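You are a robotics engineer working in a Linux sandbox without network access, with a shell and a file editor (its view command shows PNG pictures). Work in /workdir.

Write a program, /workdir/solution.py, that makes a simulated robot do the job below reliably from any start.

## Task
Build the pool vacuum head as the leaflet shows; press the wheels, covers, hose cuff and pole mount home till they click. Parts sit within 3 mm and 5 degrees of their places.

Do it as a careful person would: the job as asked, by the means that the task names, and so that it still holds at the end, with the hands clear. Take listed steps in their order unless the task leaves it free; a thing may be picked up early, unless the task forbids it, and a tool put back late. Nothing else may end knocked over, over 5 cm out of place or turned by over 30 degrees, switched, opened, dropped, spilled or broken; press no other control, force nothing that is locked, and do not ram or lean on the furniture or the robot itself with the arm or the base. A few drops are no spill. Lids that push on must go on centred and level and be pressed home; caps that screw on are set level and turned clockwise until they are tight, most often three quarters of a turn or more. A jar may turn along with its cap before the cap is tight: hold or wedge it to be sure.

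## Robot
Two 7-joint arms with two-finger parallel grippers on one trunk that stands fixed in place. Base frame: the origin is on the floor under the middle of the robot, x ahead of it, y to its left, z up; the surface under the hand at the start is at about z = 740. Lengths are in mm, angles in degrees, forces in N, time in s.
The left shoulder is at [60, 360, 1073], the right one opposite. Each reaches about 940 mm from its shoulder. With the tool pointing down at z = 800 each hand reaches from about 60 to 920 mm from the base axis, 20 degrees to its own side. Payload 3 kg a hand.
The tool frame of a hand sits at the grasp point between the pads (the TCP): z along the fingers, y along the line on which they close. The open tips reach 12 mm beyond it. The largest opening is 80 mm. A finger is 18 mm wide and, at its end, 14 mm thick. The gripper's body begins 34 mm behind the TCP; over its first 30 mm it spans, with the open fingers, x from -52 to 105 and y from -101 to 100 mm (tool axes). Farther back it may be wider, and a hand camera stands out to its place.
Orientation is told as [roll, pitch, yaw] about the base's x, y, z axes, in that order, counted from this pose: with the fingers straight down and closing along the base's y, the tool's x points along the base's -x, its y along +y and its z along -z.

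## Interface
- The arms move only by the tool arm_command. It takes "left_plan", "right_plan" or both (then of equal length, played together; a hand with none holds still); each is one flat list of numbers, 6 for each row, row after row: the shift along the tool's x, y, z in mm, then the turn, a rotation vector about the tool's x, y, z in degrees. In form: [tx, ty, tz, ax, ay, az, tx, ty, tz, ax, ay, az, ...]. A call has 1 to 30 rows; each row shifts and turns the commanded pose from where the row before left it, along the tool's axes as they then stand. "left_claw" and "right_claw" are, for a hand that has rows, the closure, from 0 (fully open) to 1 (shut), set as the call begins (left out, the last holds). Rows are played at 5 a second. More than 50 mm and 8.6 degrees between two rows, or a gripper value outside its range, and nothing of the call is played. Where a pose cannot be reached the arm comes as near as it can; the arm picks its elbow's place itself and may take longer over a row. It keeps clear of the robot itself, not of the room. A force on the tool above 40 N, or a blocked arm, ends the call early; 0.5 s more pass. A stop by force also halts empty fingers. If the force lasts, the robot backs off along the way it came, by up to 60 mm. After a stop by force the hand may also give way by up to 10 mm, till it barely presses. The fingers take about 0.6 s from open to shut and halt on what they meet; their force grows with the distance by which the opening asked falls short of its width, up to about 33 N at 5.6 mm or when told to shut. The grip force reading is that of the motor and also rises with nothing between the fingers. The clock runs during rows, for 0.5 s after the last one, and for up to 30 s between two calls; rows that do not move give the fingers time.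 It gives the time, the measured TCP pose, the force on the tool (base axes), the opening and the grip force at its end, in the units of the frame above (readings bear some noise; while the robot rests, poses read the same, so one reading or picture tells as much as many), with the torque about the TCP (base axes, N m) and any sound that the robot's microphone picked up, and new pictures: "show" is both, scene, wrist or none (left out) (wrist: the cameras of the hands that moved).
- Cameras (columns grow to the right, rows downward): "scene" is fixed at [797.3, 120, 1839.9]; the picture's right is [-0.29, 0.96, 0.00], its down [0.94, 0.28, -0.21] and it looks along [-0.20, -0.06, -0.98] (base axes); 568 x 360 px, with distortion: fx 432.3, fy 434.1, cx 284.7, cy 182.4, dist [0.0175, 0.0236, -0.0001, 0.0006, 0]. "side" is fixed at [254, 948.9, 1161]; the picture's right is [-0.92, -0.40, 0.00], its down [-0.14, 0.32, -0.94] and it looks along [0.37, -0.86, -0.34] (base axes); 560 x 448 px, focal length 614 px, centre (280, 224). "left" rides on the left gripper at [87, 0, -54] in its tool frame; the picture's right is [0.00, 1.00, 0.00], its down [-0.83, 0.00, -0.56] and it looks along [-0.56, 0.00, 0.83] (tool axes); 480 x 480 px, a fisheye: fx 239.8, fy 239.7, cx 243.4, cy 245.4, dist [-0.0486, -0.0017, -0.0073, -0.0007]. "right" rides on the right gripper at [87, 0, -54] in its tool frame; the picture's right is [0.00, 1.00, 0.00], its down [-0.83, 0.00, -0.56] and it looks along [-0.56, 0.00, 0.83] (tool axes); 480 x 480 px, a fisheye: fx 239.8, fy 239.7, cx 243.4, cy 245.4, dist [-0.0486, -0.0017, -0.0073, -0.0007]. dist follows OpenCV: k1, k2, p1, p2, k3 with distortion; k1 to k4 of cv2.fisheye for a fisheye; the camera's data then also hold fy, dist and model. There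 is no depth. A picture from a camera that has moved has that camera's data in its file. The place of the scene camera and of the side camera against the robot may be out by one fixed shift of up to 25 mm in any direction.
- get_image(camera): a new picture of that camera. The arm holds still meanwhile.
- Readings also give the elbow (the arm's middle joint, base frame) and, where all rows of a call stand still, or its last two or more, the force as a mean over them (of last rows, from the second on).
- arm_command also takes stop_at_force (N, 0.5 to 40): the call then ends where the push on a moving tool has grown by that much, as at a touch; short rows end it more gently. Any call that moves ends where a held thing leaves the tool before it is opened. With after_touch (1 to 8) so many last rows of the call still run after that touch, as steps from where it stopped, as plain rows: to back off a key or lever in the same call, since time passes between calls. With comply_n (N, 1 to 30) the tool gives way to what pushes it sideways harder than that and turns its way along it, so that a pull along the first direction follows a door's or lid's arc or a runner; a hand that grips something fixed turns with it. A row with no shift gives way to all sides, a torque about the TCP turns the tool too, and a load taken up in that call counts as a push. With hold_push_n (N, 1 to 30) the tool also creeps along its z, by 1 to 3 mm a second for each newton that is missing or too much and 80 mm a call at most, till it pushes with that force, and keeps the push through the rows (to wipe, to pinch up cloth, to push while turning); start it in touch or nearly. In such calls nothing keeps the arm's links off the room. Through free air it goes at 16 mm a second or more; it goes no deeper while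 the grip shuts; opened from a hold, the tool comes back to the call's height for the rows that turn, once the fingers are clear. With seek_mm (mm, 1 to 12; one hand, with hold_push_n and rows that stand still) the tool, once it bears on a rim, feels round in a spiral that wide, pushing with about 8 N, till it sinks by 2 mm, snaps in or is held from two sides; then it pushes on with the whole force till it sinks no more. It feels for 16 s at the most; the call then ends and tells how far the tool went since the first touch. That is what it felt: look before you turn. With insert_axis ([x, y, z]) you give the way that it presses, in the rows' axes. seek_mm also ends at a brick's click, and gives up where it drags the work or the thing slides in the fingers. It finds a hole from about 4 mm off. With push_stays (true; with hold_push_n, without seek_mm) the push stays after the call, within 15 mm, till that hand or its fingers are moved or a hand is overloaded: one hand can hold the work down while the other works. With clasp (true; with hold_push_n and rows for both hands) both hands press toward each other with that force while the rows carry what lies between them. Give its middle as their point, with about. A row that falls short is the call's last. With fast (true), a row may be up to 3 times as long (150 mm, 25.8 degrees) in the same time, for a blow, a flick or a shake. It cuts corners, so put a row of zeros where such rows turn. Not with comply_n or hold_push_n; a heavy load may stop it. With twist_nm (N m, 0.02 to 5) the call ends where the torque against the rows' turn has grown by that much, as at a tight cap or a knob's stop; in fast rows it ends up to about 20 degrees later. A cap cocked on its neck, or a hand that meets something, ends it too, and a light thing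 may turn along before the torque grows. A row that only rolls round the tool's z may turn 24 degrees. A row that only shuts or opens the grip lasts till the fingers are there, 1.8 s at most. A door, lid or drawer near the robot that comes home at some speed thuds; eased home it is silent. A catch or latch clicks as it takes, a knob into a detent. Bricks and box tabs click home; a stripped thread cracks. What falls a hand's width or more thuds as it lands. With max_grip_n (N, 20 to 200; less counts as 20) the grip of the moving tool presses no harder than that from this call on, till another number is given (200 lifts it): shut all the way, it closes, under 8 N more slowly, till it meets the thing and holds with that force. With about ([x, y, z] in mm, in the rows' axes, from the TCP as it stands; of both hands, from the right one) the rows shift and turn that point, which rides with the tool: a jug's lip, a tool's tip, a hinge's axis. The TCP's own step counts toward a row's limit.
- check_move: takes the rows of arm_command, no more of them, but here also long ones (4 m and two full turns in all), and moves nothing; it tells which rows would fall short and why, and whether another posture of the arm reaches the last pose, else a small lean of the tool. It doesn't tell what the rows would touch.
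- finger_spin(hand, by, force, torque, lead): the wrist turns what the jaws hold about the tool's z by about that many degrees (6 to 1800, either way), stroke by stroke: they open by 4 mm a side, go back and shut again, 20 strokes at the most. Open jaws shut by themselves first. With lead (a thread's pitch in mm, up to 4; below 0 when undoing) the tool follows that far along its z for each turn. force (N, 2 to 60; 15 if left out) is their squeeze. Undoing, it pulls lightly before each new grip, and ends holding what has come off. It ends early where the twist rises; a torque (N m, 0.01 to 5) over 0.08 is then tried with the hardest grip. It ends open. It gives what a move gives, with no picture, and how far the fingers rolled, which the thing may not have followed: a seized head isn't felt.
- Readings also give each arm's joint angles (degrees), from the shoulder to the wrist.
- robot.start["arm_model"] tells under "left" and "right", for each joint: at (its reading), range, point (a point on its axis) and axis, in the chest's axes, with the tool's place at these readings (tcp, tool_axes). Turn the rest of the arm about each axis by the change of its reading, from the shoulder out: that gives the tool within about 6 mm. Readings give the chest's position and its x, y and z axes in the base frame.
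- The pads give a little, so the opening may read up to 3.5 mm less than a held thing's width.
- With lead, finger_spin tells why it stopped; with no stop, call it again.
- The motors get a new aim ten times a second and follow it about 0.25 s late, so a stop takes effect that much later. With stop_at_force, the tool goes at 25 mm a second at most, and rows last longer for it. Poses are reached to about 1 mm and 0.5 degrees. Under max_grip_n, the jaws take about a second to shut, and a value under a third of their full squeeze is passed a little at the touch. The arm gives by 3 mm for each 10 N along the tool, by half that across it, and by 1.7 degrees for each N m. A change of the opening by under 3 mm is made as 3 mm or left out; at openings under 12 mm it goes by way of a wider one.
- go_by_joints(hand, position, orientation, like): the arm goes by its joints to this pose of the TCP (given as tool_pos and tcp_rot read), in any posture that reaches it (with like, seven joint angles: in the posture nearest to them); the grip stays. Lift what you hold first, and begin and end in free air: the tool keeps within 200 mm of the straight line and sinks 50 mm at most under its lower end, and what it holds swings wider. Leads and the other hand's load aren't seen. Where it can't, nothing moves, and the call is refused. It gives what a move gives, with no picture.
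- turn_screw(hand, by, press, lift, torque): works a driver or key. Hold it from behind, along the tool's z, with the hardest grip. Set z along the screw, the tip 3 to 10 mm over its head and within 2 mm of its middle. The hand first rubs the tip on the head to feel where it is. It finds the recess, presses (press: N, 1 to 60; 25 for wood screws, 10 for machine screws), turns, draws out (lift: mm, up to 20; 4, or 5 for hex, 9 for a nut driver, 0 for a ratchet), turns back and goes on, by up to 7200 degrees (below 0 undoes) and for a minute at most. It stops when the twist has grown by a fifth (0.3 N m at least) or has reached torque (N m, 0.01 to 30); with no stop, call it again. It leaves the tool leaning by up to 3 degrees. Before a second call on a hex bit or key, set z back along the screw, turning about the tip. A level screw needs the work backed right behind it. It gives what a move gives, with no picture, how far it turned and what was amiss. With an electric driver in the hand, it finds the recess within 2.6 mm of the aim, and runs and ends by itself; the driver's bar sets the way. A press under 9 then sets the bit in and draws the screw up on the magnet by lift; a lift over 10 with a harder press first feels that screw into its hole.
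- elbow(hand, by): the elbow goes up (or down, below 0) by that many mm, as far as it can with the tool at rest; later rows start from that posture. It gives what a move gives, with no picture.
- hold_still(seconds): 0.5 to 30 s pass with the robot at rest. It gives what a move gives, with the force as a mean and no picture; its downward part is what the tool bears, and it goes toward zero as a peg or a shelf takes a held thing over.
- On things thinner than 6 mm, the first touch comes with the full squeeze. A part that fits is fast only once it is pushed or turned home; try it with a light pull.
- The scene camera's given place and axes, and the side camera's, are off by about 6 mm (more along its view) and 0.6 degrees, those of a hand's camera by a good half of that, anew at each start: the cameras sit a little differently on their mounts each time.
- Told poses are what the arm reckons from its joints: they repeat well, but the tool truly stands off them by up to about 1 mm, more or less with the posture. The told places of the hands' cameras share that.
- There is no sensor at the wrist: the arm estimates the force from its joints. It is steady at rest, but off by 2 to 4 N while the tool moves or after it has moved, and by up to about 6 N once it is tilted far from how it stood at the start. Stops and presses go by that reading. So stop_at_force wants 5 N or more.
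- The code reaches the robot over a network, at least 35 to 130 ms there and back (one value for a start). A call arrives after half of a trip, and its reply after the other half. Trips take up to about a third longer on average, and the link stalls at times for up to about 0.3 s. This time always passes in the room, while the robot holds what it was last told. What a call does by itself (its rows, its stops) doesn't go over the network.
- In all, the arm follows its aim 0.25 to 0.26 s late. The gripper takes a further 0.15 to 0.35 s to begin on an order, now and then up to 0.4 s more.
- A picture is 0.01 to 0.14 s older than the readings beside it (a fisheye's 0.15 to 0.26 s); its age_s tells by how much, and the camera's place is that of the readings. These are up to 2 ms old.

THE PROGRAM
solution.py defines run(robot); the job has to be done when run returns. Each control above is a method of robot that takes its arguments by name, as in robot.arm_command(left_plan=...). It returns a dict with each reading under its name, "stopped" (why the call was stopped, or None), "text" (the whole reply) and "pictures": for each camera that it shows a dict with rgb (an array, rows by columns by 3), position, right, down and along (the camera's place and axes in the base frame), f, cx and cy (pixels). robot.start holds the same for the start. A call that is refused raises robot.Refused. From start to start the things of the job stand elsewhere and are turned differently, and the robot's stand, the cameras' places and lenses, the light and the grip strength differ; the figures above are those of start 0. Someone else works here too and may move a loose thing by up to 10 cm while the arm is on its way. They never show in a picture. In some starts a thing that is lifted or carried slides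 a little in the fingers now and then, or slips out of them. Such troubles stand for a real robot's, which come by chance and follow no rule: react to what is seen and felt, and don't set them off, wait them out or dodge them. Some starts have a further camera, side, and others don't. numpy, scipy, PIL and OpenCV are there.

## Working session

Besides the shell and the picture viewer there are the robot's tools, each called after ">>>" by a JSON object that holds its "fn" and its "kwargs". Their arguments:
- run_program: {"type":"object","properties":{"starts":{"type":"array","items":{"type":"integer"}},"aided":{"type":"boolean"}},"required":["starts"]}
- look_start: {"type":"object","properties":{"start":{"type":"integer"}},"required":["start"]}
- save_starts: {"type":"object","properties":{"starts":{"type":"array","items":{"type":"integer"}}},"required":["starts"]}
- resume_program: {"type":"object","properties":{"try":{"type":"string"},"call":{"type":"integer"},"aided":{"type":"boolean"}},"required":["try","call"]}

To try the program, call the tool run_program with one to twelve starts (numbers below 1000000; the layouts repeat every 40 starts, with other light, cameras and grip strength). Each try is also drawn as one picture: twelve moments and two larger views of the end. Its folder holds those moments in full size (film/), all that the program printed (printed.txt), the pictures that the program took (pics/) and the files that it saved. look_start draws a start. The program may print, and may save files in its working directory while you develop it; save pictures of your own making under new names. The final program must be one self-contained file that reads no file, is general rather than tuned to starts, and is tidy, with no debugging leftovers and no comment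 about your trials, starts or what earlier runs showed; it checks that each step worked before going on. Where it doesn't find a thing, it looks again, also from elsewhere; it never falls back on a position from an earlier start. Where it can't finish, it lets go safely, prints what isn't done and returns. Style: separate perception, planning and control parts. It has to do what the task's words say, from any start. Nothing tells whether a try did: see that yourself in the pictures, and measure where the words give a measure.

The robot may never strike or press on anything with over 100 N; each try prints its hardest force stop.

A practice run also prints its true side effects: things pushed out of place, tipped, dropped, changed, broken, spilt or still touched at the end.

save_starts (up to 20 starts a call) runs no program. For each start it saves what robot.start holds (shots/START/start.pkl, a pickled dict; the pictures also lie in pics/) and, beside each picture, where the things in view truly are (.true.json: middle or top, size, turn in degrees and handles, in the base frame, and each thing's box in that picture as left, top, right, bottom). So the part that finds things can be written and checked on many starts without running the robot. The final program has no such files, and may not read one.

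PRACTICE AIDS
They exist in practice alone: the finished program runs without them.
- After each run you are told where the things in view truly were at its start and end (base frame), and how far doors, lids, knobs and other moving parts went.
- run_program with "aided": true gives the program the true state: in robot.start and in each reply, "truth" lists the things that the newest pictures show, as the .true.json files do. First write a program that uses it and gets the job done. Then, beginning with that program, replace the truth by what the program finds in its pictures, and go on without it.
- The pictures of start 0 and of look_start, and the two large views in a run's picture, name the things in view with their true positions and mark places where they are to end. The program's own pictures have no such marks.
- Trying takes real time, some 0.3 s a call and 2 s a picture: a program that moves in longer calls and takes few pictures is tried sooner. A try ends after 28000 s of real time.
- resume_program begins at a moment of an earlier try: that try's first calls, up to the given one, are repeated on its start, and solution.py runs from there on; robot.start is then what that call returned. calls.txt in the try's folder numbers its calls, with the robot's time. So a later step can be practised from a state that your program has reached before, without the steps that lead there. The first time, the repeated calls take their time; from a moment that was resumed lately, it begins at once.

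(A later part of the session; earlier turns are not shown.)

```bash
cd /workdir/dev; cat show.sh; ./show.sh 020_start39 385 440 220
```

```text
#!/bin/sh
# show.sh folder from to
awk -v a=$2 -v b=$3 '{n=substr($2,2)+0} n>=a && n<=b' /workdir/runs/$1/trace.txt | cut -c8-${4:-190} | uniq
#385    follow cover 1 True q0.97 400.6 -79.7 750.0 d -0.2 0.0 0.2 0.4deg  err -0 0 0 tilt 0
#385    follow cover 2 True q0.97 400.7 -79.7 749.9 d 0.1 -0.0 -0.1 0.1deg  err -0 0 -0 tilt 0
#388    closed right 400.9 -79.3 757.5  w 33 lean 0 gap 31.8 off -0.5 0.0 0.4 0.0 0.0 -0.0
#389 INSERT right seat 1 cost 0.6 lean 0
#391 SETBACK CHAOS drop of cover
#391 LOOKFOR cover
#393    follow body 1 True q0.49 613.3 13.4 740.1 d -0.6 0.0 0.2 0.2deg 
#395    follow body 1 True q0.49 613.7 13.6 740.1 d 0.4 0.2 -0.0 0.1deg 
#395    find cover 1 thorough ['cover 636 17 775 up -0.0 0.0 1.0 q0.78 err 0 -0 1 tilt 177']
#395 PICK cover left cost 1.1
#399    follow cover 1 True q0.85 636.9 16.1 774.1 d 0.8 -0.6 -0.7 0.9deg  err 1 -1 0 tilt 177
#399    follow cover 1 True q0.85 636.9 16.1 774.0 d 0.0 -0.0 -0.1 0.0deg  err 1 -1 0 tilt 177
#399    follow body 1 True q0.69 614.0 13.4 740.2 d 0.3 -0.2 0.1 0.1deg 
#401    follow cover 1 True q0.84 637.0 16.1 773.9 d 0.1 0.1 -0.1 1.0deg  err 1 -1 -0 tilt 177
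#401    follow cover 2 True q0.83 637.1 16.1 774.3 d 0.1 -0.0 0.4 0.6deg  err 1 -1 0 tilt 177
#401    follow body 1 True q0.67 614.3 13.4 740.3 d 0.3 0.0 0.0 0.1deg 
#404    closed left 637.2 16.4 782.1  w 33 lean 2 gap 31.8 off 0.2 0.0 0.2 0.0 -0.0 0.0
#405 SETDOWN left
#409    glide left STOP {'pace': 1.5, 'touch': 6} to goal 0.1 0.8 -12.4 part in body 90.5 -216.0 10.7
#411 LOOKFOR cover
#414    follow body 1 True q0.80 613.9 13.4 740.0 d -0.4 0.0 -0.2 0.1deg 
#416    follow body 1 True q0.84 614.2 13.1 739.2 d 0.2 -0.3 -0.8 0.2deg 
#416    find cover 1 thorough ['cover 400 -80 751 up -0.0 0.0 1.0 q0.98 err -1 -1 1 tilt 180']
#421    follow body 2 True q0.73 613.9 13.5 740.1 d -0.2 0.3 0.9 0.2deg 
#421    sits True q0.75 -0.0 -0.2 -0.7 -1.5 3.3 -0.2
#421    sits True q0.70 0.5 1.6 -0.1 2.4 -7.2 -0.7
#421    sits True q0.75 -0.1 -0.2 -0.0 -1.3 4.3 -1.0
#421    sits True q0.77 0.3 -0.8 -0.6 -1.0 -7.8 0.6
#421 PICK cover right cost 1.2
#425    follow cover 1 True q1.01 400.8 -79.4 750.3 d 0.6 0.3 -0.7 0.4deg  err -0 -0 0 tilt 180
#425    follow cover 1 True q1.01 400.8 -79.4 750.3 d -0.0 0.0 0.0 0.0deg  err -0 -0 0 tilt 180
#427    follow cover 1 True q0.98 400.7 -79.5 750.1 d -0.1 -0.1 -0.1 0.6deg  err -0 -1 0 tilt 180
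#427    follow cover 2 True q0.98 400.7 -79.5 750.4 d 0.1 0.0 0.3 0.4deg  err -0 -0 0 tilt 180
#430    closed right 400.7 -79.3 758.7  w 33 lean 0 gap 31.8 off -0.1 0.0 -0.3 -0.0 -0.2 0.0
#431 INSERT right seat 1 cost 0.6 lean 0
#433    hold True -0.1 0.6 1.1 0.0 0.3 -0.1  sup 0.82 0.82
#433    follow body 1 True q0.76 613.8 14.0 740.1 d -0.1 0.6 0.0 0.2deg 
#435    hold True -0.1 0.2 1.0 0.0 0.3 -0.1  sup 0.79 0.83
#435    follow body 1 True q0.85 613.8 13.9 740.2 d -0.0 -0.1 0.1 0.0deg 
#437    glide right STOP {'pace': 4, 'touch': 7} to goal 1.6 -2.9 -6.6 part in body 68.4 0.7 40.1
#438    glide right STOP {'pace': 4, 'touch': 7} to goal 1.7 -2.4 -7.1 part in body 68.6 0.6 40.7
#438 SETBACK the right hand was held up on its way
#439 INSERT right seat 1 cost 0.7 lean 0
```

```bash
cd /workdir/dev; cat src/40_planning.py
```

```text
# ======================================================================================
# Planning
# ======================================================================================

GATE = 75.0        # straight approaches begin this far out
BERTH = 14.0       # free moves keep this far from everything
CRUISE = 800.0     # and stay this high, since loose things may have been moved
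MOST_LEAN = 42.0   # of the tool from the vertical, near the table


def about(axis, angles):
    return Rotation.from_rotvec(np.multiply.outer(np.nan_to_num(angles), axis)).as_matrix()


class Arm:
    """Kinematics of one arm. A posture is its seven joint angles."""

    UPPER, FORE, HAND = np.array([[82.5, 0, 316], [-82.5, 0, 384], [-88, 0, 207]])
    RADII = np.array([85, 80, 80, 80, 75, 75, 80, 85, 62.0])

    def __init__(self, model, chest):
        self.shoulder = np.add(chest, model["point"][0])
        self.limits = np.array(model["range"], float)
        self.signs = np.where(np.arange(7) % 2, 1.0, np.sign(model["axis"][0][2]))
        self.failures = []  # tool poses at which a step has gone wrong
        side = np.sign(self.shoulder[1])
        self.parked = self.posture(shift(330, 520 * side, TABLE + 290) @ turn(Z, 30 * side) @ TOOL_DOWN)[0]

    def forward(self, postures):
        """The tool's poses, and the middles of balls (RADII) that fill the links."""
        q = np.radians(np.atleast_2d(postures) * self.signs).T
        upper = about(Z, q[0]) @ about(Y, q[1]) @ about(Z, q[2])
        fore = upper @ about(Y, q[3])
        hand = fore @ about(Z, q[4]) @ about(Y, q[5])
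        elbow = self.shoulder + upper @ self.UPPER
        wrist = elbow + fore @ self.FORE
        tools = np.tile(np.eye(4), (len(wrist), 1, 1))
        tools[:, :3, :3], tools[:, :3, 3] = hand @ about(Z, q[6]), wrist + hand @ self.HAND
        balls = [self.shoulder + share * (elbow - self.shoulder) for share in (0, 0.35, 0.7, 1)]
        balls += [wrist - share * fore[..., 2] for share in (290, 190, 95, 0)]
        return tools, np.stack(balls + [wrist + hand @ (self.HAND * X)], 1)

    def postures(self, tool):
        """All postures with the tool at this pose, in closed form for each angle of the last joint."""
        q7 = np.radians(np.arange(*self.limits[6], 1.5)) * self.signs[6]
        hand = tool[:3, :3] @ about(Z, -q7)
        back = np.einsum("nji,nj->ni", hand, self.shoulder - tool[:3, 3] + hand @ self.HAND)
        upper, fore = np.linalg.norm(self.UPPER), np.linalg.norm(self.FORE)
        bend = ((back ** 2).sum(1) - upper ** 2 - fore ** 2) / (2 * upper * fore)
        q4 = (np.arccos(np.clip(bend, -1, 1)) + np.arctan2(*self.UPPER[::2]) - np.arctan2(*self.FORE[::2]))
        seen = -self.FORE - about(Y, -q4) @ self.UPPER
        slant = seen[:, 2] / np.hypot(back[:, 0], back[:, 2])
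        real = (np.abs(bend) < 1) & (np.abs(slant) < 1)
        if not real.any():
            return np.zeros((0, 7))
        q4, q7, hand, back, seen, slant = (v[real] for v in (q4, q7, hand, back, seen, slant))
        found = []
        for wrist in (1, -1):
            q6 = wrist * np.arccos(slant) - np.arctan2(back[:, 0], back[:, 2])
            bent = np.einsum("nij,nj->ni", about(Y, q6), back)
            q5 = np.arctan2(0, seen[:, 0]) - np.arctan2(bent[:, 1], bent[:, 0])
            m = hand @ about(Y, -q6) @ about(Z, -q5) @ about(Y, -q4)
            found += [np.column_stack([np.arctan2(s * m[:, 1, 2], s * m[:, 0, 2]),
                                       s * np.arccos(np.clip(m[:, 2, 2], -1, 1)),
                                       np.arctan2(s * m[:, 2, 1], -s * m[:, 2, 0]), q4, q5, q6, q7])
                      for s in (1, -1)]
        low, high = self.limits.T
        found = (np.degrees(np.vstack(found)) * self.signs - low) % 360 + low
        return found[((found > low + 4) & (found < high - 4)).all(1)]

    def strain(self, postures):
        """Grows near the joints' limits, near full stretch and away from elbow up."""
        room = np.minimum(postures - self.limits[:, 0], self.limits[:, 1] - postures)
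        return ((np.maximum(0, 28 - room) ** 2).sum(-1) / 120
                + (np.maximum(0, 62 - postures[..., 3]) / 14) ** 2
                + ((postures[..., [0, 2, 4]] / [70, 55, 90]) ** 2).sum(-1))

    def posture(self, tool, like=None):
        """The easiest posture for a tool pose and its strain; (None, inf) if out of reach."""
        found = self.postures(tool)
        if not len(found):
            return None, np.inf
        strain = self.strain(found)
        best = (strain if like is None else strain + (((found - like) / 12) ** 2).sum(1)).argmin()
        return found[best], strain[best]


def box_distance(boxes, points):
    """The least distance from any of the points to any of the boxes; below zero inside."""
    if not len(points):
        return np.inf
    out = [np.maximum(boxes[:, 0, i, None] - points[:, i], points[:, i] - boxes[:, 1, i, None]) for i in range(3)]
    deepest = np.maximum(np.maximum(out[0], out[1]), out[2]).min()
    return deepest if deepest < 0 else np.sqrt(sum(np.maximum(one, 0) ** 2 for one in out).min())


def lowest(tool, boxes):
    return (apply(tool, boxes.mean(1))[:, 2] - (boxes[:, 1] - boxes[:, 0]) / 2 @ np.abs(tool[2, :3])).min()


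class Obstacles:
    """The table and the surfaces of some things, to measure a hand's distance from."""

    def __init__(self, things):
        self.floor = TABLE
        self.points = np.concatenate([np.zeros((0, 3))] + [
            apply(thing.pose, thing.kind.mesh.surface[0]) for thing in things])
        self.tree = cKDTree(self.points)

    def distance(self, tool, boxes, limit):
        """From boxes that ride with the tool to the nearest thing or the table, up to the limit."""
        least = min(limit, lowest(tool, boxes) - self.floor)
        low, high = boxes.min((0, 1)) - limit, boxes.max((0, 1)) + limit
        local = tool[:3, :3].T @ (self.points[self.points[:, 2] > lowest(tool, boxes) - limit] - tool[:3, 3]).T
        near = ((local > low[:, None]) & (local < high[:, None])).all(0)
        return min(least, box_distance(boxes, local[:, near].T))

    def ball_distance(self, balls):
        """From the balls of an arm's links to the nearest thing or the table."""
        nearest = self.tree.query(balls, distance_upper_bound=150)[0]
        return (np.minimum(nearest, balls[..., 2] - TABLE) - Arm.RADII).min()


def load_boxes(kind, grip, gap):
    """The boxes of a hand, with one more round the part that it holds."""
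    corners = apply(inv(grip), kind.mesh.corners)
    return np.concatenate([hand_boxes(gap), [[corners.min(0), corners.max(0)]]])


def lean_of(tool):
    return math.degrees(math.acos(max(-1.0, min(1.0, -tool[2, 2]))))


def gate_of(tool):
    """Where the straight way along the fingers to a pick begins."""
    return backed(tool, GATE / np.cos(np.radians(lean_of(tool))))


@dataclass
class Choice:
    """One way to do a step: the hand, the tool's pose, the grasp, and what all the rest costs."""
    cost: float = np.inf
    hand: str = None
    tool: np.ndarray = None
    grasp: Grasp = None
    seat: int = None


def cheapest(choices):
    return min(choices, key=lambda choice: choice.cost, default=Choice())


def room_between(given, taken):
    """How far apart two hands with these grasps stay as they come and go, up to 7 mm."""
    room, boxes = 7.0, hand_boxes(given.gap)
    low, high = boxes.min((0, 1)) - room, boxes.max((0, 1)) + room
    for giver, taker in ((0, 0), (0, 15), (15, 0), (0, 35), (35, 0)):
        if room > 0:
            points = apply(inv(backed(given.pose, giver)) @ backed(taken.pose, taker), hand_outline(taken.gap))
            room = min(room, box_distance(boxes, points[((points > low) & (points < high)).all(1)]))
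    return room


@lru_cache(maxsize=None)
def exchange(kind, given, taken):
    """The best pose, in a part's frame, for a second hand to take it in this grasp."""
    choices = []
    for twin in kind.turns:
        tool = twin @ taken.pose
        between = angle_between(given.pose[:3, 2], tool[:3, 2])
        room = room_between(given, Grasp(tool, taken.width)) if between > 75 else 0
        if room > 2:
            choices.append(Choice(8 / room + ((between - 100) / 60) ** 2, tool=tool))
    return cheapest(choices)


def rough_grasps(kind, pose):
    """Yields grasps from above on a part however it lies, the firmest first."""
    leans = [np.eye(4)] + [turn(turn(Z, heading)[:3, 0], lean) for lean in (20, 36) for heading in range(0, 360, 45)]
    found = []
    for lean, yaw in itertools.product(leans, range(0, 180, 15)):
        axes = inv(pose) @ shift(*pose[:3, 3]) @ lean @ turn(Z, yaw) @ TOOL_DOWN
        points = apply(inv(axes), kind.mesh.surface[0][:2000])
        for along, depth in itertools.product((0, -10, 10, -22, 22, -45, 45), (26, 18, 12, 8)):
            column = points[np.abs(points[:, 0] - along) < 9]
            tips = column[:, 2].min(initial=np.inf) + depth
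            held = column[column[:, 2] < tips]
            core = held[(np.abs(held[:, 0] - along) < 6) & (held[:, 2] < tips - 3), 1]
            if len(core) > 8 and 8 < np.ptp(held[:, 1]) < 68:
                low, high = held[:, 1].min(), held[:, 1].max()
                first, second = held[held[:, 1] < low + 1].mean(0), held[held[:, 1] > high - 1].mean(0)
                wedge, skew = high - low - np.ptp(core), np.hypot(*(second - first)[::2]) / (high - low)
                cost = (0.6 * wedge ** 2 + 10 * skew ** 2 + (np.hypot(along, (low + high) / 2) / 12) ** 2
                        + (14 / depth) ** 2 + (lean_of(lean @ TOOL_DOWN) / 20) ** 2)
                found.append((cost, axes @ shift(along, (low + high) / 2, tips - 12), high - low))
    for cost, grip, width in sorted(found, key=lambda one: one[0])[:1500]:
        yield from (Grasp(grip @ twin, width, cost, rough=True) for twin in HALF_TURN)


class PartPlanner:
    """Finds the way of one part to a free seat: pick, hand over or set down, and insert."""

    HANDOVER, DETOUR = 6.0, 25.0

    def __init__(self, arms, scene, thing):
        self.arms, self.scene, self.thing, self.kind = arms, scene, thing, thing.kind
        self.obstacles = Obstacles(scene.besides(thing))
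        self.insertion = lru_cache(maxsize=None)(self.insertion)
        self.handover = lru_cache(maxsize=None)(self.handover)

    def reach_cost(self, hand, tool, gate, grasp, least):
        """The cost of coming straight from the gate to a tool pose and working the jaws there.

        It is inf if that leaves less room than the least, and grows with each failure at such a pose.
        """
        if lean_of(tool) > MOST_LEAN:
            return np.inf
        arm, boxes, room = self.arms[hand], hand_boxes(grasp.gap, grasp.width), 6.0
        for share in (0, 0.2, 0.45, 0.7, 1):
            room = min(room, self.obstacles.distance(shift(*share * (gate - tool)[:3, 3]) @ tool, boxes, 6))
            if room < least:
                return np.inf
        posture, strain = arm.posture(tool)
        if posture is None:
            return np.inf
        outer = arm.posture(gate, posture)[0]
        if outer is None or np.abs(outer - posture).max() > 45:
            return np.inf
        if self.obstacles.ball_distance(arm.forward([posture, outer])[1]) < BERTH:
            return np.inf
        failures = sum(max(gap_between(other, tool)) < 12 for other in arm.failures)
        return strain + (lean_of(tool) / 20) ** 2 + 2 / max(room, 0.5) + 4 * failures

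    def seat_cost(self, hand, tool, grasp, least):
        if lean_of(tool) > 22 - 4 * least or grasp.width > 40:
            return np.inf
        return self.reach_cost(hand, tool, raised(tool, GATE), grasp, least)

    def insertion(self, hand, grasp):
        """The best free seat for the part as this hand holds it."""
        choices = []
        for seat in self.open_seats:
            for twin in self.kind.turns:
                tool = self.scene.body.pose @ self.kind.seats[seat] @ twin @ grasp.pose
                choices.append(Choice(self.seat_cost(hand, tool, grasp, 0.3), hand, tool, grasp, seat))
        return cheapest(choices)

    @cached_property
    def open_seats(self):
        """The free seats that no loose thing lies in or over."""
        strays = Obstacles([thing for thing in self.scene.among("loose") if thing not in (self.thing, self.scene.body)])
        seats = {seat: apply(self.scene.body.pose @ self.kind.seats[seat], self.kind.mesh.surface[0])
                 for seat in self.scene.free_seats(self.kind)}
        return [seat for seat, points in seats.items()
                if strays.tree.query(np.vstack([points, points + 15 * Z]), distance_upper_bound=2.5)[0].min() > 2]

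    def handover(self, hand, grasp, depth=2):
        """The best grasp for the other hand to take the part in, on its way to a seat."""
        best, taker = Choice(), OTHER[hand]
        for taken in sorted(self.kind.grasps, key=lambda one: one.cost):
            rest = self.HANDOVER + taken.cost
            if rest >= best.cost:
                break
            onward = self.insertion(taker, taken).cost
            if depth > 1 and onward > self.HANDOVER and taken.cost < 1.6:
                onward = min(onward, self.handover(taker, taken, depth - 1).cost)
            if rest + onward < best.cost:
                meeting = exchange(self.kind, grasp, taken)
                best = cheapest([best, Choice(rest + onward + meeting.cost, taker, meeting.tool, taken)])
        return best

    def onward_cost(self, hand, grasp):
        direct = self.insertion(hand, grasp).cost
        return direct if direct < self.HANDOVER else min(direct, self.handover(hand, grasp).cost)

    def take_cost(self, hand, tool, grasp, least=1.2):
        return self.reach_cost(hand, tool, gate_of(tool), grasp, least)

    def pick(self, pose, detour=DETOUR):
        """The best pick of the part at this pose; detour is the cost of setting it down elsewhere."""
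        best = Choice()
        for grasp, hand in itertools.product(sorted(self.kind.grasps, key=lambda one: one.cost), self.arms):
            tools = sorted((pose @ twin @ grasp.pose for twin in self.kind.turns), key=lean_of)
            if grasp.cost >= best.cost or lean_of(tools[0]) > MOST_LEAN:
                continue
            reach = cheapest(Choice(self.take_cost(hand, tool, grasp), tool=tool)
                             for tool in tools if grasp.cost + (lean_of(tool) / 20) ** 2 < best.cost)
            if grasp.cost + reach.cost < best.cost:
                cost = grasp.cost + reach.cost + min(self.onward_cost(hand, grasp), detour)
                best = cheapest([best, Choice(cost, hand, reach.tool, grasp)])
        for grasp in rough_grasps(self.kind, pose) if best.cost > detour + 8 else ():
            if detour + 8 + grasp.cost >= best.cost:
                break
            tool = pose @ grasp.pose
            best = cheapest([best] + [Choice(detour + 5 + grasp.cost + self.take_cost(hand, tool, grasp),
                                             hand, tool, grasp) for hand in self.arms])
        return best

    def set_down(self, hand, grasp):
        """Where to lay the held part on the table so that it can be taken well from there."""
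        hanging = TOOL_DOWN @ inv(grasp.pose)
        hanging = raised(hanging, -min(apply(hanging, self.kind.mesh.corners)[:, 2].min(), -14))
        hanging[:2, 3] = 0
        settled = min((self.kind.resting(up) @ twin for up in self.kind.ups for twin in self.kind.turns),
                      key=lambda pose: lean_of(pose @ grasp.pose))
        fallback = Choice()
        for spot in itertools.islice(self.free_spots(), 8):
            for rest in (settled, hanging):
                tools = [shift(*spot, TABLE) @ turn(Z, yaw) @ rest @ grasp.pose for yaw in range(0, 360, 30)]
                choices = [Choice(self.reach_cost(hand, tool, raised(tool, GATE), grasp, 0.5), hand, tool, grasp)
                           for tool in tools]
                choices = sorted((one for one in choices if one.cost < np.inf), key=lambda one: one.cost)
                for choice in choices[:2]:
                    if rest is hanging or self.pick(choice.tool @ inv(grasp.pose), np.inf).cost < self.DETOUR:
                        return choice
                if choices:
                    fallback = cheapest([fallback] + choices)
                    break
        return fallback

    def free_spots(self):
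        """Yields places of bare table that lie well apart, the roomiest and handiest first."""
        spots = plane_points(360, 780, -380, 380, 20).reshape(-1, 3) + (TABLE + 12) * Z
        room = np.minimum(self.obstacles.tree.query(spots)[0] - self.kind.mesh.radius, 60)
        order, given = np.argsort(np.linalg.norm(spots[:, :2] - (480, 0), axis=1) / 8 - room), []
        for spot in spots[order][room[order] > 15, :2]:
            if all(np.linalg.norm(spot - other) > 70 for other in given):
                given.append(spot)
                yield spot

    def crowding(self, pose):
        """Whether the part at this pose would come close to another thing."""
        return self.obstacles.tree.query(apply(pose, self.kind.mesh.surface[0]))[0].min() < 8

    def meeting_place(self, hand, given, taken):
        """The best pose of the part for a handover: low, easy for both arms, over bare table."""
        grasps = {hand: given, OTHER[hand]: taken}
        left, right = (grasps[side].pose[:3, 2] for side in ("left", "right"))
        middle = (given.pose[:3, 3] + taken.pose[:3, 3]) / 2
        down = left + right if np.linalg.norm(left + right) > 0.3 else -given.pose[:3, 0]
        pair, found = frame(middle, right - left, down), []
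        for x, y, forward in itertools.product((380, 460, 540, 620), (-120, 0, 120), (0, 25)):
            below = self.obstacles.tree.query([x, y, TABLE + 15])[0]
            for height in (110, 140, 180, 240):
                pose = shift(x, y, TABLE + height) @ turn(Y, -forward) @ frame((0, 0, 0), Y, -Z) @ inv(pair)
                cost = height / 40 + 3 * (below < 45)
                for side, grasp in grasps.items():
                    cost += self.meeting_cost(side, pose @ grasp.pose, grasp) if cost < np.inf else 0
                if cost < np.inf:
                    found.append(Choice(cost, tool=pose))
                    break
        return cheapest(found).tool

    def meeting_cost(self, hand, tool, grasp):
        arm = self.arms[hand]
        if self.obstacles.distance(tool, load_boxes(self.kind, grasp.pose, 80), 30) < BERTH + 8:
            return np.inf
        posture, strain = arm.posture(tool)
        if posture is None:
            return np.inf
        outer = arm.posture(backed(tool, GATE), posture)[0]
        if outer is None or np.abs(outer - posture).max() > 45:
            return np.inf
        clear = self.obstacles.ball_distance(arm.forward([posture, outer])[1]) > BERTH + 8
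        return strain if clear else np.inf


class PathPlanner:
    """Finds moves by the joints that keep one arm and its load off the things and the other arm."""

    def __init__(self, arm, boxes, obstacles, other_arm, other_posture, other_boxes):
        self.arm, self.boxes, self.obstacles = arm, boxes, obstacles
        tools, balls = other_arm.forward(other_posture)
        self.other_tool, self.other_balls, self.other_boxes = tools[0], balls[0], other_boxes
        self.outline = boxes_mesh(boxes).surface[0][::6]

    def room(self, posture):
        """The least distance from the arm in this posture to anything, up to twice the berth."""
        (tool,), (balls,) = self.arm.forward(posture)
        apart = np.linalg.norm(balls[:, None] - self.other_balls, axis=2) - Arm.RADII[:, None] - Arm.RADII
        outline = apply(tool, self.outline)
        to_links = np.linalg.norm(outline[:, None] - self.other_balls, axis=2) - Arm.RADII
        back = inv(self.other_tool)
        to_hand = [box_distance(self.other_boxes, apply(back, balls[i:i + 1])) - Arm.RADII[i] for i in (-3, -2, -1)]
        return min(self.obstacles.distance(tool, self.boxes, 2 * BERTH), self.obstacles.ball_distance(balls),
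                   apart.min(), to_links.min(), *to_hand, box_distance(self.other_boxes, apply(back, outline)))

    def is_clear(self, start, goal, least):
        steps = np.linspace(start, goal, int(np.abs((goal - start) * [1, 1, 1, 1, 0.5, 0.5, 0.25]).max() / 1.5) + 3)
        places = self.arm.forward(steps)[0][:, :3, 3]
        if places[:, 2].min() < min(places[0, 2], places[-1, 2]) - 35:
            return False
        order = np.argsort(np.random.default_rng(0).random(len(steps)))
        return all(self.room(steps[i]) >= least for i in order)

    def paths(self, start, goal):
        """Yields clear lists of postures that end at the goal, the shortest first."""
        ends = [lowest(tool, self.boxes) for tool in self.arm.forward([start, goal])[0]]
        self.obstacles.floor = min(CRUISE, *ends) - BERTH
        least = min(BERTH, self.room(start) - 1, self.room(goal) - 1)
        if self.room(goal) < 4:
            return
        lift, random = -np.eye(7)[1], np.random.default_rng(0)
        routes = [[]] + [[start + share * (goal - start) + angle * lift for share in shares]
                         for angle in (5, 10, 18, 30) for shares in ((0.5,), (0.2, 0.8), (0, 0.5, 1))]
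        routes += [[start + 12 * lift, self.arm.parked, goal + 12 * lift]]
        routes += [[start + 8 * lift, (start + goal) / 2 + 15 * lift + random.normal(0, 22, 7), goal + 8 * lift]
                   for _ in range(40)]
        for route in routes:
            stops = [start] + [np.clip(via, self.arm.limits[:, 0] + 6, self.arm.limits[:, 1] - 6)
                               for via in route] + [goal]
            if all(self.is_clear(a, b, least) for a, b in zip(stops, stops[1:])):
                yield stops[1:]


def corner_first(kind, seat, sides, play, height):
    """A snug part's pose when it leans so that the corner of its foot on these sides leads.

    That corner is at this height over its place in the seat, with this much play to both its walls.
    It lies lower than the two corners next to it by a third of the seat's depth.
    """
    corner = np.multiply(kind.snug_corner, (*sides, 1))
    lean = turn(np.degrees([-1 / corner[1], 1 / corner[0], 0]) * kind.rims[-1] / 6)
    aside = np.multiply(sides, play if kind.hollow else -play)
    return seat @ shift(*aside, height) @ shift(*corner) @ lean @ shift(*-corner)


def viewpoints(arm, boxes, obstacles, target, height, heading, aside):
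    """Tool poses that put the camera over a target, best first.

    heading counts from the arm's reach; aside is how far the camera should be off the target's vertical.
    """
    outward = np.degrees(np.arctan2(*(target - arm.shoulder)[1::-1]))
    found = []
    for yaw, lean, off in itertools.product(range(-180, 180, 30), (0, 18, 35), (37, 87)):
        tool = (shift(*target) @ turn(Z, outward) @ turn(Y, -lean) @ turn(Z, yaw) @ TOOL_DOWN
                @ shift(off - CAMERA_X, 0, -height))
        posture, strain = arm.posture(tool)
        cost = strain + (lean / 18) ** 2 + (off != aside) + (((yaw - heading + 180) % 360 - 180) / 25) ** 2
        found.append((cost, tool, posture))
    for cost, tool, posture in sorted(found, key=lambda one: one[0]):
        if (cost < np.inf and obstacles.distance(tool, boxes, 30) > BERTH + 10
                and obstacles.ball_distance(arm.forward(posture)[1]) > BERTH + 10):
            yield tool
```

```bash
cd /workdir/dev; cat src/30_camera.py
```

```text
# ======================================================================================
# Perception
# ======================================================================================

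class View:
    """A picture of a hand's fisheye camera, with the camera's pose and what blocks its sight."""

    FIELD = np.radians(56)

    def __init__(self, picture, mount=np.eye(4), blockers=()):
        self.light = (np.asarray(picture["rgb"], np.float32) / 255) ** 2.2
        self.told = frame(picture["position"], picture["right"], picture["along"])
        self.pose = self.told @ mount
        self.focal = np.array([picture["f"], picture.get("fy", picture["f"])])
        self.centre = np.array([picture["cx"], picture["cy"]])
        self.lens = np.r_[picture["dist"][::-1], 1.0]
        self.blockers = list(blockers)
        self.colours = self.classify(np.asarray(picture["rgb"], np.float32))

    @property
    def eye(self):
        return self.pose[:3, 3]

    def project(self, points):
        local = (points - self.eye) @ self.pose[:3, :3]
        radius = np.hypot(local[..., 0], local[..., 1]) + 1e-9
        angle = np.minimum(np.arctan2(radius, local[..., 2]), 1.4)
        scale = angle * np.polyval(self.lens, angle ** 2) / radius
        return self.centre + self.focal * local[..., :2] * scale[..., None]

    def past(self, things):
        """The same view with these things blocking its sight as well."""
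        view = copy.copy(self)
        view.blockers = self.blockers + [(thing.kind.mesh, thing.pose) for thing in things]
        return view

    def sees(self, points):
        seen = unit(points - self.eye) @ self.pose[:3, 2] > np.cos(self.FIELD)
        for mesh, pose in self.blockers:
            back = inv(pose)
            seen[seen] = ~mesh.hides(apply(back, self.eye), apply(back, points[seen]))
        return seen

    def sample(self, image, pixels):
        flat = pixels.reshape(len(pixels), -1, 2).astype(np.float32)
        values = cv2.remap(image, flat, None, cv2.INTER_LINEAR, borderMode=cv2.BORDER_REPLICATE)
        return values.reshape(pixels.shape[:-1] + image.shape[2:])

    def classify(self, rgb):
        """For each colour a picture of how much each pixel has it, judged against the table top."""
        red, green, blue = np.log(cv2.GaussianBlur(rgb, (0, 0), 0.8) + 4).transpose(2, 0, 1)
        light, warm = (red + green + blue) / 3, red - blue
        table = self.eye * [1, 1, 0] + TABLE * Z + plane_points(-350, 350, -350, 350, 10).reshape(-1, 3)
        pixels = np.vstack([self.centre, self.project(table[self.sees(table)])])
        tints = self.sample(warm, pixels)
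        tints = tints[(tints > 0.06) & (tints < 0.6)]
        warm = warm - (np.median(tints) if len(tints) else 0.25)
        bare = cv2.erode((np.abs(warm) < 0.07) * (light > 3.5).astype(np.float32), np.ones((5, 5)))
        usual = np.median(np.r_[light.mean(), self.sample(light, pixels)[self.sample(bare, pixels) > 0.5]])
        bare *= light > usual - 0.45
        light = light - ((cv2.GaussianBlur(light * bare, (0, 0), 30) + 0.02 * usual)
                         / (cv2.GaussianBlur(bare, (0, 0), 30) + 0.02))
        plain = ramp(warm, -0.07, -0.13) * ramp(warm, -0.75, -0.55)
        return {"blue": ramp(warm, -0.6, -0.8), "yellow": ramp(warm, 0.65, 0.85),
                "brown": ramp(warm, 0.13, 0.23) * ramp(warm, 0.85, 0.65),
                "white": plain * ramp(light, -0.22, 0.0),
                "grey": plain * ramp(light, 0.35, 0.15) * ramp(light, -0.85, -0.65),
                "black": ramp(warm, 0.05, -0.08) * ramp(warm, -0.75, -0.55) * ramp(light, -0.45, -0.65),
                "paper": ramp(np.abs(warm), 0.07, 0.13)}


def ramp(values, none, full):
    return np.clip((values - none) / (full - none), 0, 1).astype(np.float32)


def plane_points(x_from, x_to, y_from, y_to, pitch):
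    x, y = np.meshgrid(np.arange(x_from, x_to, pitch), np.arange(y_from, y_to, pitch))
    return np.dstack([x, y, 0 * x]).astype(float)


class EdgeScan:
    """Points on the visible edges of a posed mesh, each with the picture's edge strength across it."""

    PITCH = 0.5

    def __init__(self, view, mesh, pose, reach):
        self.view = view
        eye, up = apply(inv(pose), view.eye), pose[2, :3]
        sight = unit(eye - (mesh.start + mesh.end) / 2)
        left, right = (sight * mesh.left).sum(1), (sight * mesh.right).sum(1)
        outline = left * right < 0
        shade = (mesh.left - mesh.right) @ up
        crease = (np.minimum(left, right) > 0.1) & (np.abs(shade) > 0.5)
        span = np.linalg.norm(view.project(apply(pose, mesh.end))
                              - view.project(apply(pose, mesh.start)), axis=1)
        ends = np.cumsum(np.minimum(span, 600) * (outline | crease))
        spacing = np.clip(ends[-1] / 700, 3, 8)
        marks = np.arange(spacing / 2, ends[-1], spacing)
        edge = np.searchsorted(ends, marks)
        share = 1 - (ends[edge] - marks) / np.minimum(span[edge], 600)
        points = mesh.start[edge] + share[:, None] * (mesh.end - mesh.start)[edge]
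        seen = view.sees(apply(pose, points))
        seen[seen] = ~mesh.hides(eye, points[seen])
        self.edge, self.share, self.points = edge[seen], share[seen], points[seen]
        self.outline = outline[self.edge]
        self.pixels = view.project(apply(pose, self.points))
        onward = self.points + 0.1 * unit(mesh.end - mesh.start)[self.edge]
        along = unit(view.project(apply(pose, onward)) - self.pixels)
        self.across = np.column_stack([along[:, 1], -along[:, 0]])
        self.offsets = np.arange(-reach, reach + self.PITCH / 2, self.PITCH)
        self.strength = np.zeros((0, len(self.offsets)))
        if len(self.points):
            self.strength = self.measure(along, np.sign(shade[self.edge]))

    def measure(self, along, brighter):
        """Outlines may have any contrast; at a crease the face that looks up is the brighter one."""
        strip = (self.pixels[:, None, None] + self.across[:, None, None] * self.offsets[:, None, None]
                 + along[:, None, None] * np.arange(-2.0, 2.5)[:, None])
        colours = self.view.sample(self.view.light, strip).mean(2)
        slope = ndimage.gaussian_filter1d(colours, 0.7 / self.PITCH, axis=1, order=1) / self.PITCH
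        slope /= 0.04 + 2.2 * colours.mean((1, 2))[:, None, None]
        grey = slope.mean(2)
        contrast = np.sqrt(grey ** 2 + 2 * slope.var(2))
        return np.where(self.outline[:, None], contrast, np.maximum(grey * brighter[:, None], 0))

    def offsets_at(self, points):
        return ((self.view.project(points) - self.pixels) * self.across).sum(-1)

    def peaks(self):
        """Where the strength has its local peaks, and how much of a true edge each one is."""
        below, here, above = self.strength[:, :-2], self.strength[:, 1:-1], self.strength[:, 2:]
        peak = (here > below) & (here >= above)
        between = np.where(peak, (above - below) / (2 * np.maximum(2 * here - above - below, 1e-9)), 0)
        return self.offsets[1:-1] + self.PITCH * between, peak * here ** 2 / (here ** 2 + 0.025 ** 2)

    def nearest_peaks(self, offsets, width):
        """For each point the offset of the best edge near the given one, and a weight for it."""
        place, worth = self.peaks()
        worth = worth * np.exp(-0.5 * ((place - offsets[:, None]) / width) ** 2)
        best = (worth * self.strength[:, 1:-1] ** 0.3).argmax(1)[:, None]
        place, weight = (np.take_along_axis(v, best, 1)[:, 0] for v in (place, worth))
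        return np.where(weight > 0, place, offsets), weight

    def blurred_worth(self, blur):
        """For each point and offset, how good the best edge near that offset is."""
        worth = np.pad(self.peaks()[1] * np.minimum(self.strength[:, 1:-1] / 0.1, 1) ** 0.3, ((0, 0), (1, 1)))
        taps = self.PITCH * np.arange(-round(3 * blur / self.PITCH), round(3 * blur / self.PITCH) + 1)
        spread = ndimage.grey_dilation(np.log(worth + 1e-3), structure=-0.5 * (taps[None] / blur) ** 2)
        return np.pad(np.exp(spread)[:, 1:-1], ((0, 0), (1, 1)))


@dataclass
class Fit:
    """A pose found in pictures, and the share of the model's edges that the pictures bear out."""
    pose: np.ndarray
    support: float = 0.0
    count: int = 0
    information: np.ndarray = None


def fit_edges(mesh, pose, views, spread, reach=6.0, pivot=None):
    """Moves a mesh till its edges lie on those in the pictures.

    spread says how far the given pose may be out, along and about the pivot's axes (the base's
    axes through the mesh's origin if none is given); reach says the same in pixels.
    """
    pivot = shift(*pose[:3, 3]) if pivot is None else pivot
    local = inv(pivot) @ pose
    spread = np.asarray(spread, float)
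    trials = np.random.default_rng(0).normal(size=(1500, 6)) * np.linspace(0, 1.5, 1500)[:, None]
    step, weights = np.zeros(6), np.zeros(0)
    for stage, widths in enumerate([(2.0, 1.5, 1.2), (1.5, 1.0, 1.0), (1.0, 0.8, 0.8)]):
        here = pivot @ step_pose(step) @ local
        scans = [EdgeScan(view, mesh, here, 4 if stage else reach + 3) for view in views]
        scans = [scan for scan in scans if len(scan.points)]
        if not scans:
            return Fit(pose)
        nudged = [pivot @ step_pose(step + 0.01 * one) @ local for one in np.eye(6)]
        slopes = [np.column_stack([scan.offsets_at(apply(p, scan.points)) for p in nudged]) / 0.01
                  for scan in scans]
        slope, change = np.vstack(slopes), np.zeros(6)
        if stage == 0:
            change = likeliest_step(scans, slopes, trials, spread)
        for width in widths:
            peaks = [scan.nearest_peaks(s @ change, width) for scan, s in zip(scans, slopes)]
            places, weights = (np.concatenate(v) for v in zip(*peaks))
            weighted = slope.T * weights / (0.8 * width) ** 2 / (1 + weights.sum() / (80 * len(scans)))
            change = np.linalg.solve(weighted @ slope + np.diag(spread ** -2),
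                                     weighted @ places - step / spread ** 2)
        step = step + change
    return Fit(pivot @ step_pose(step) @ local, float(weights.mean()), len(weights), weighted @ slope)


def likeliest_step(scans, slopes, trials, spread):
    """Of many trial steps, in ever narrower clouds, the one that puts most points on edges."""
    centre = np.zeros(6)
    for scale, blur in ((1.0, 2.0), (0.35, 1.3), (0.12, 0.8)):
        steps = centre + scale * trials * spread
        score = -0.5 * ((steps / spread) ** 2).sum(1)
        for scan, slope in zip(scans, slopes):
            worth = scan.blurred_worth(blur)
            index = np.rint((slope @ steps.T - scan.offsets[0]) / scan.PITCH).astype(int)
            score += np.take_along_axis(worth, np.clip(index, 0, worth.shape[1] - 1), 1).sum(0)
        centre = steps[score.argmax()]
    return centre
```

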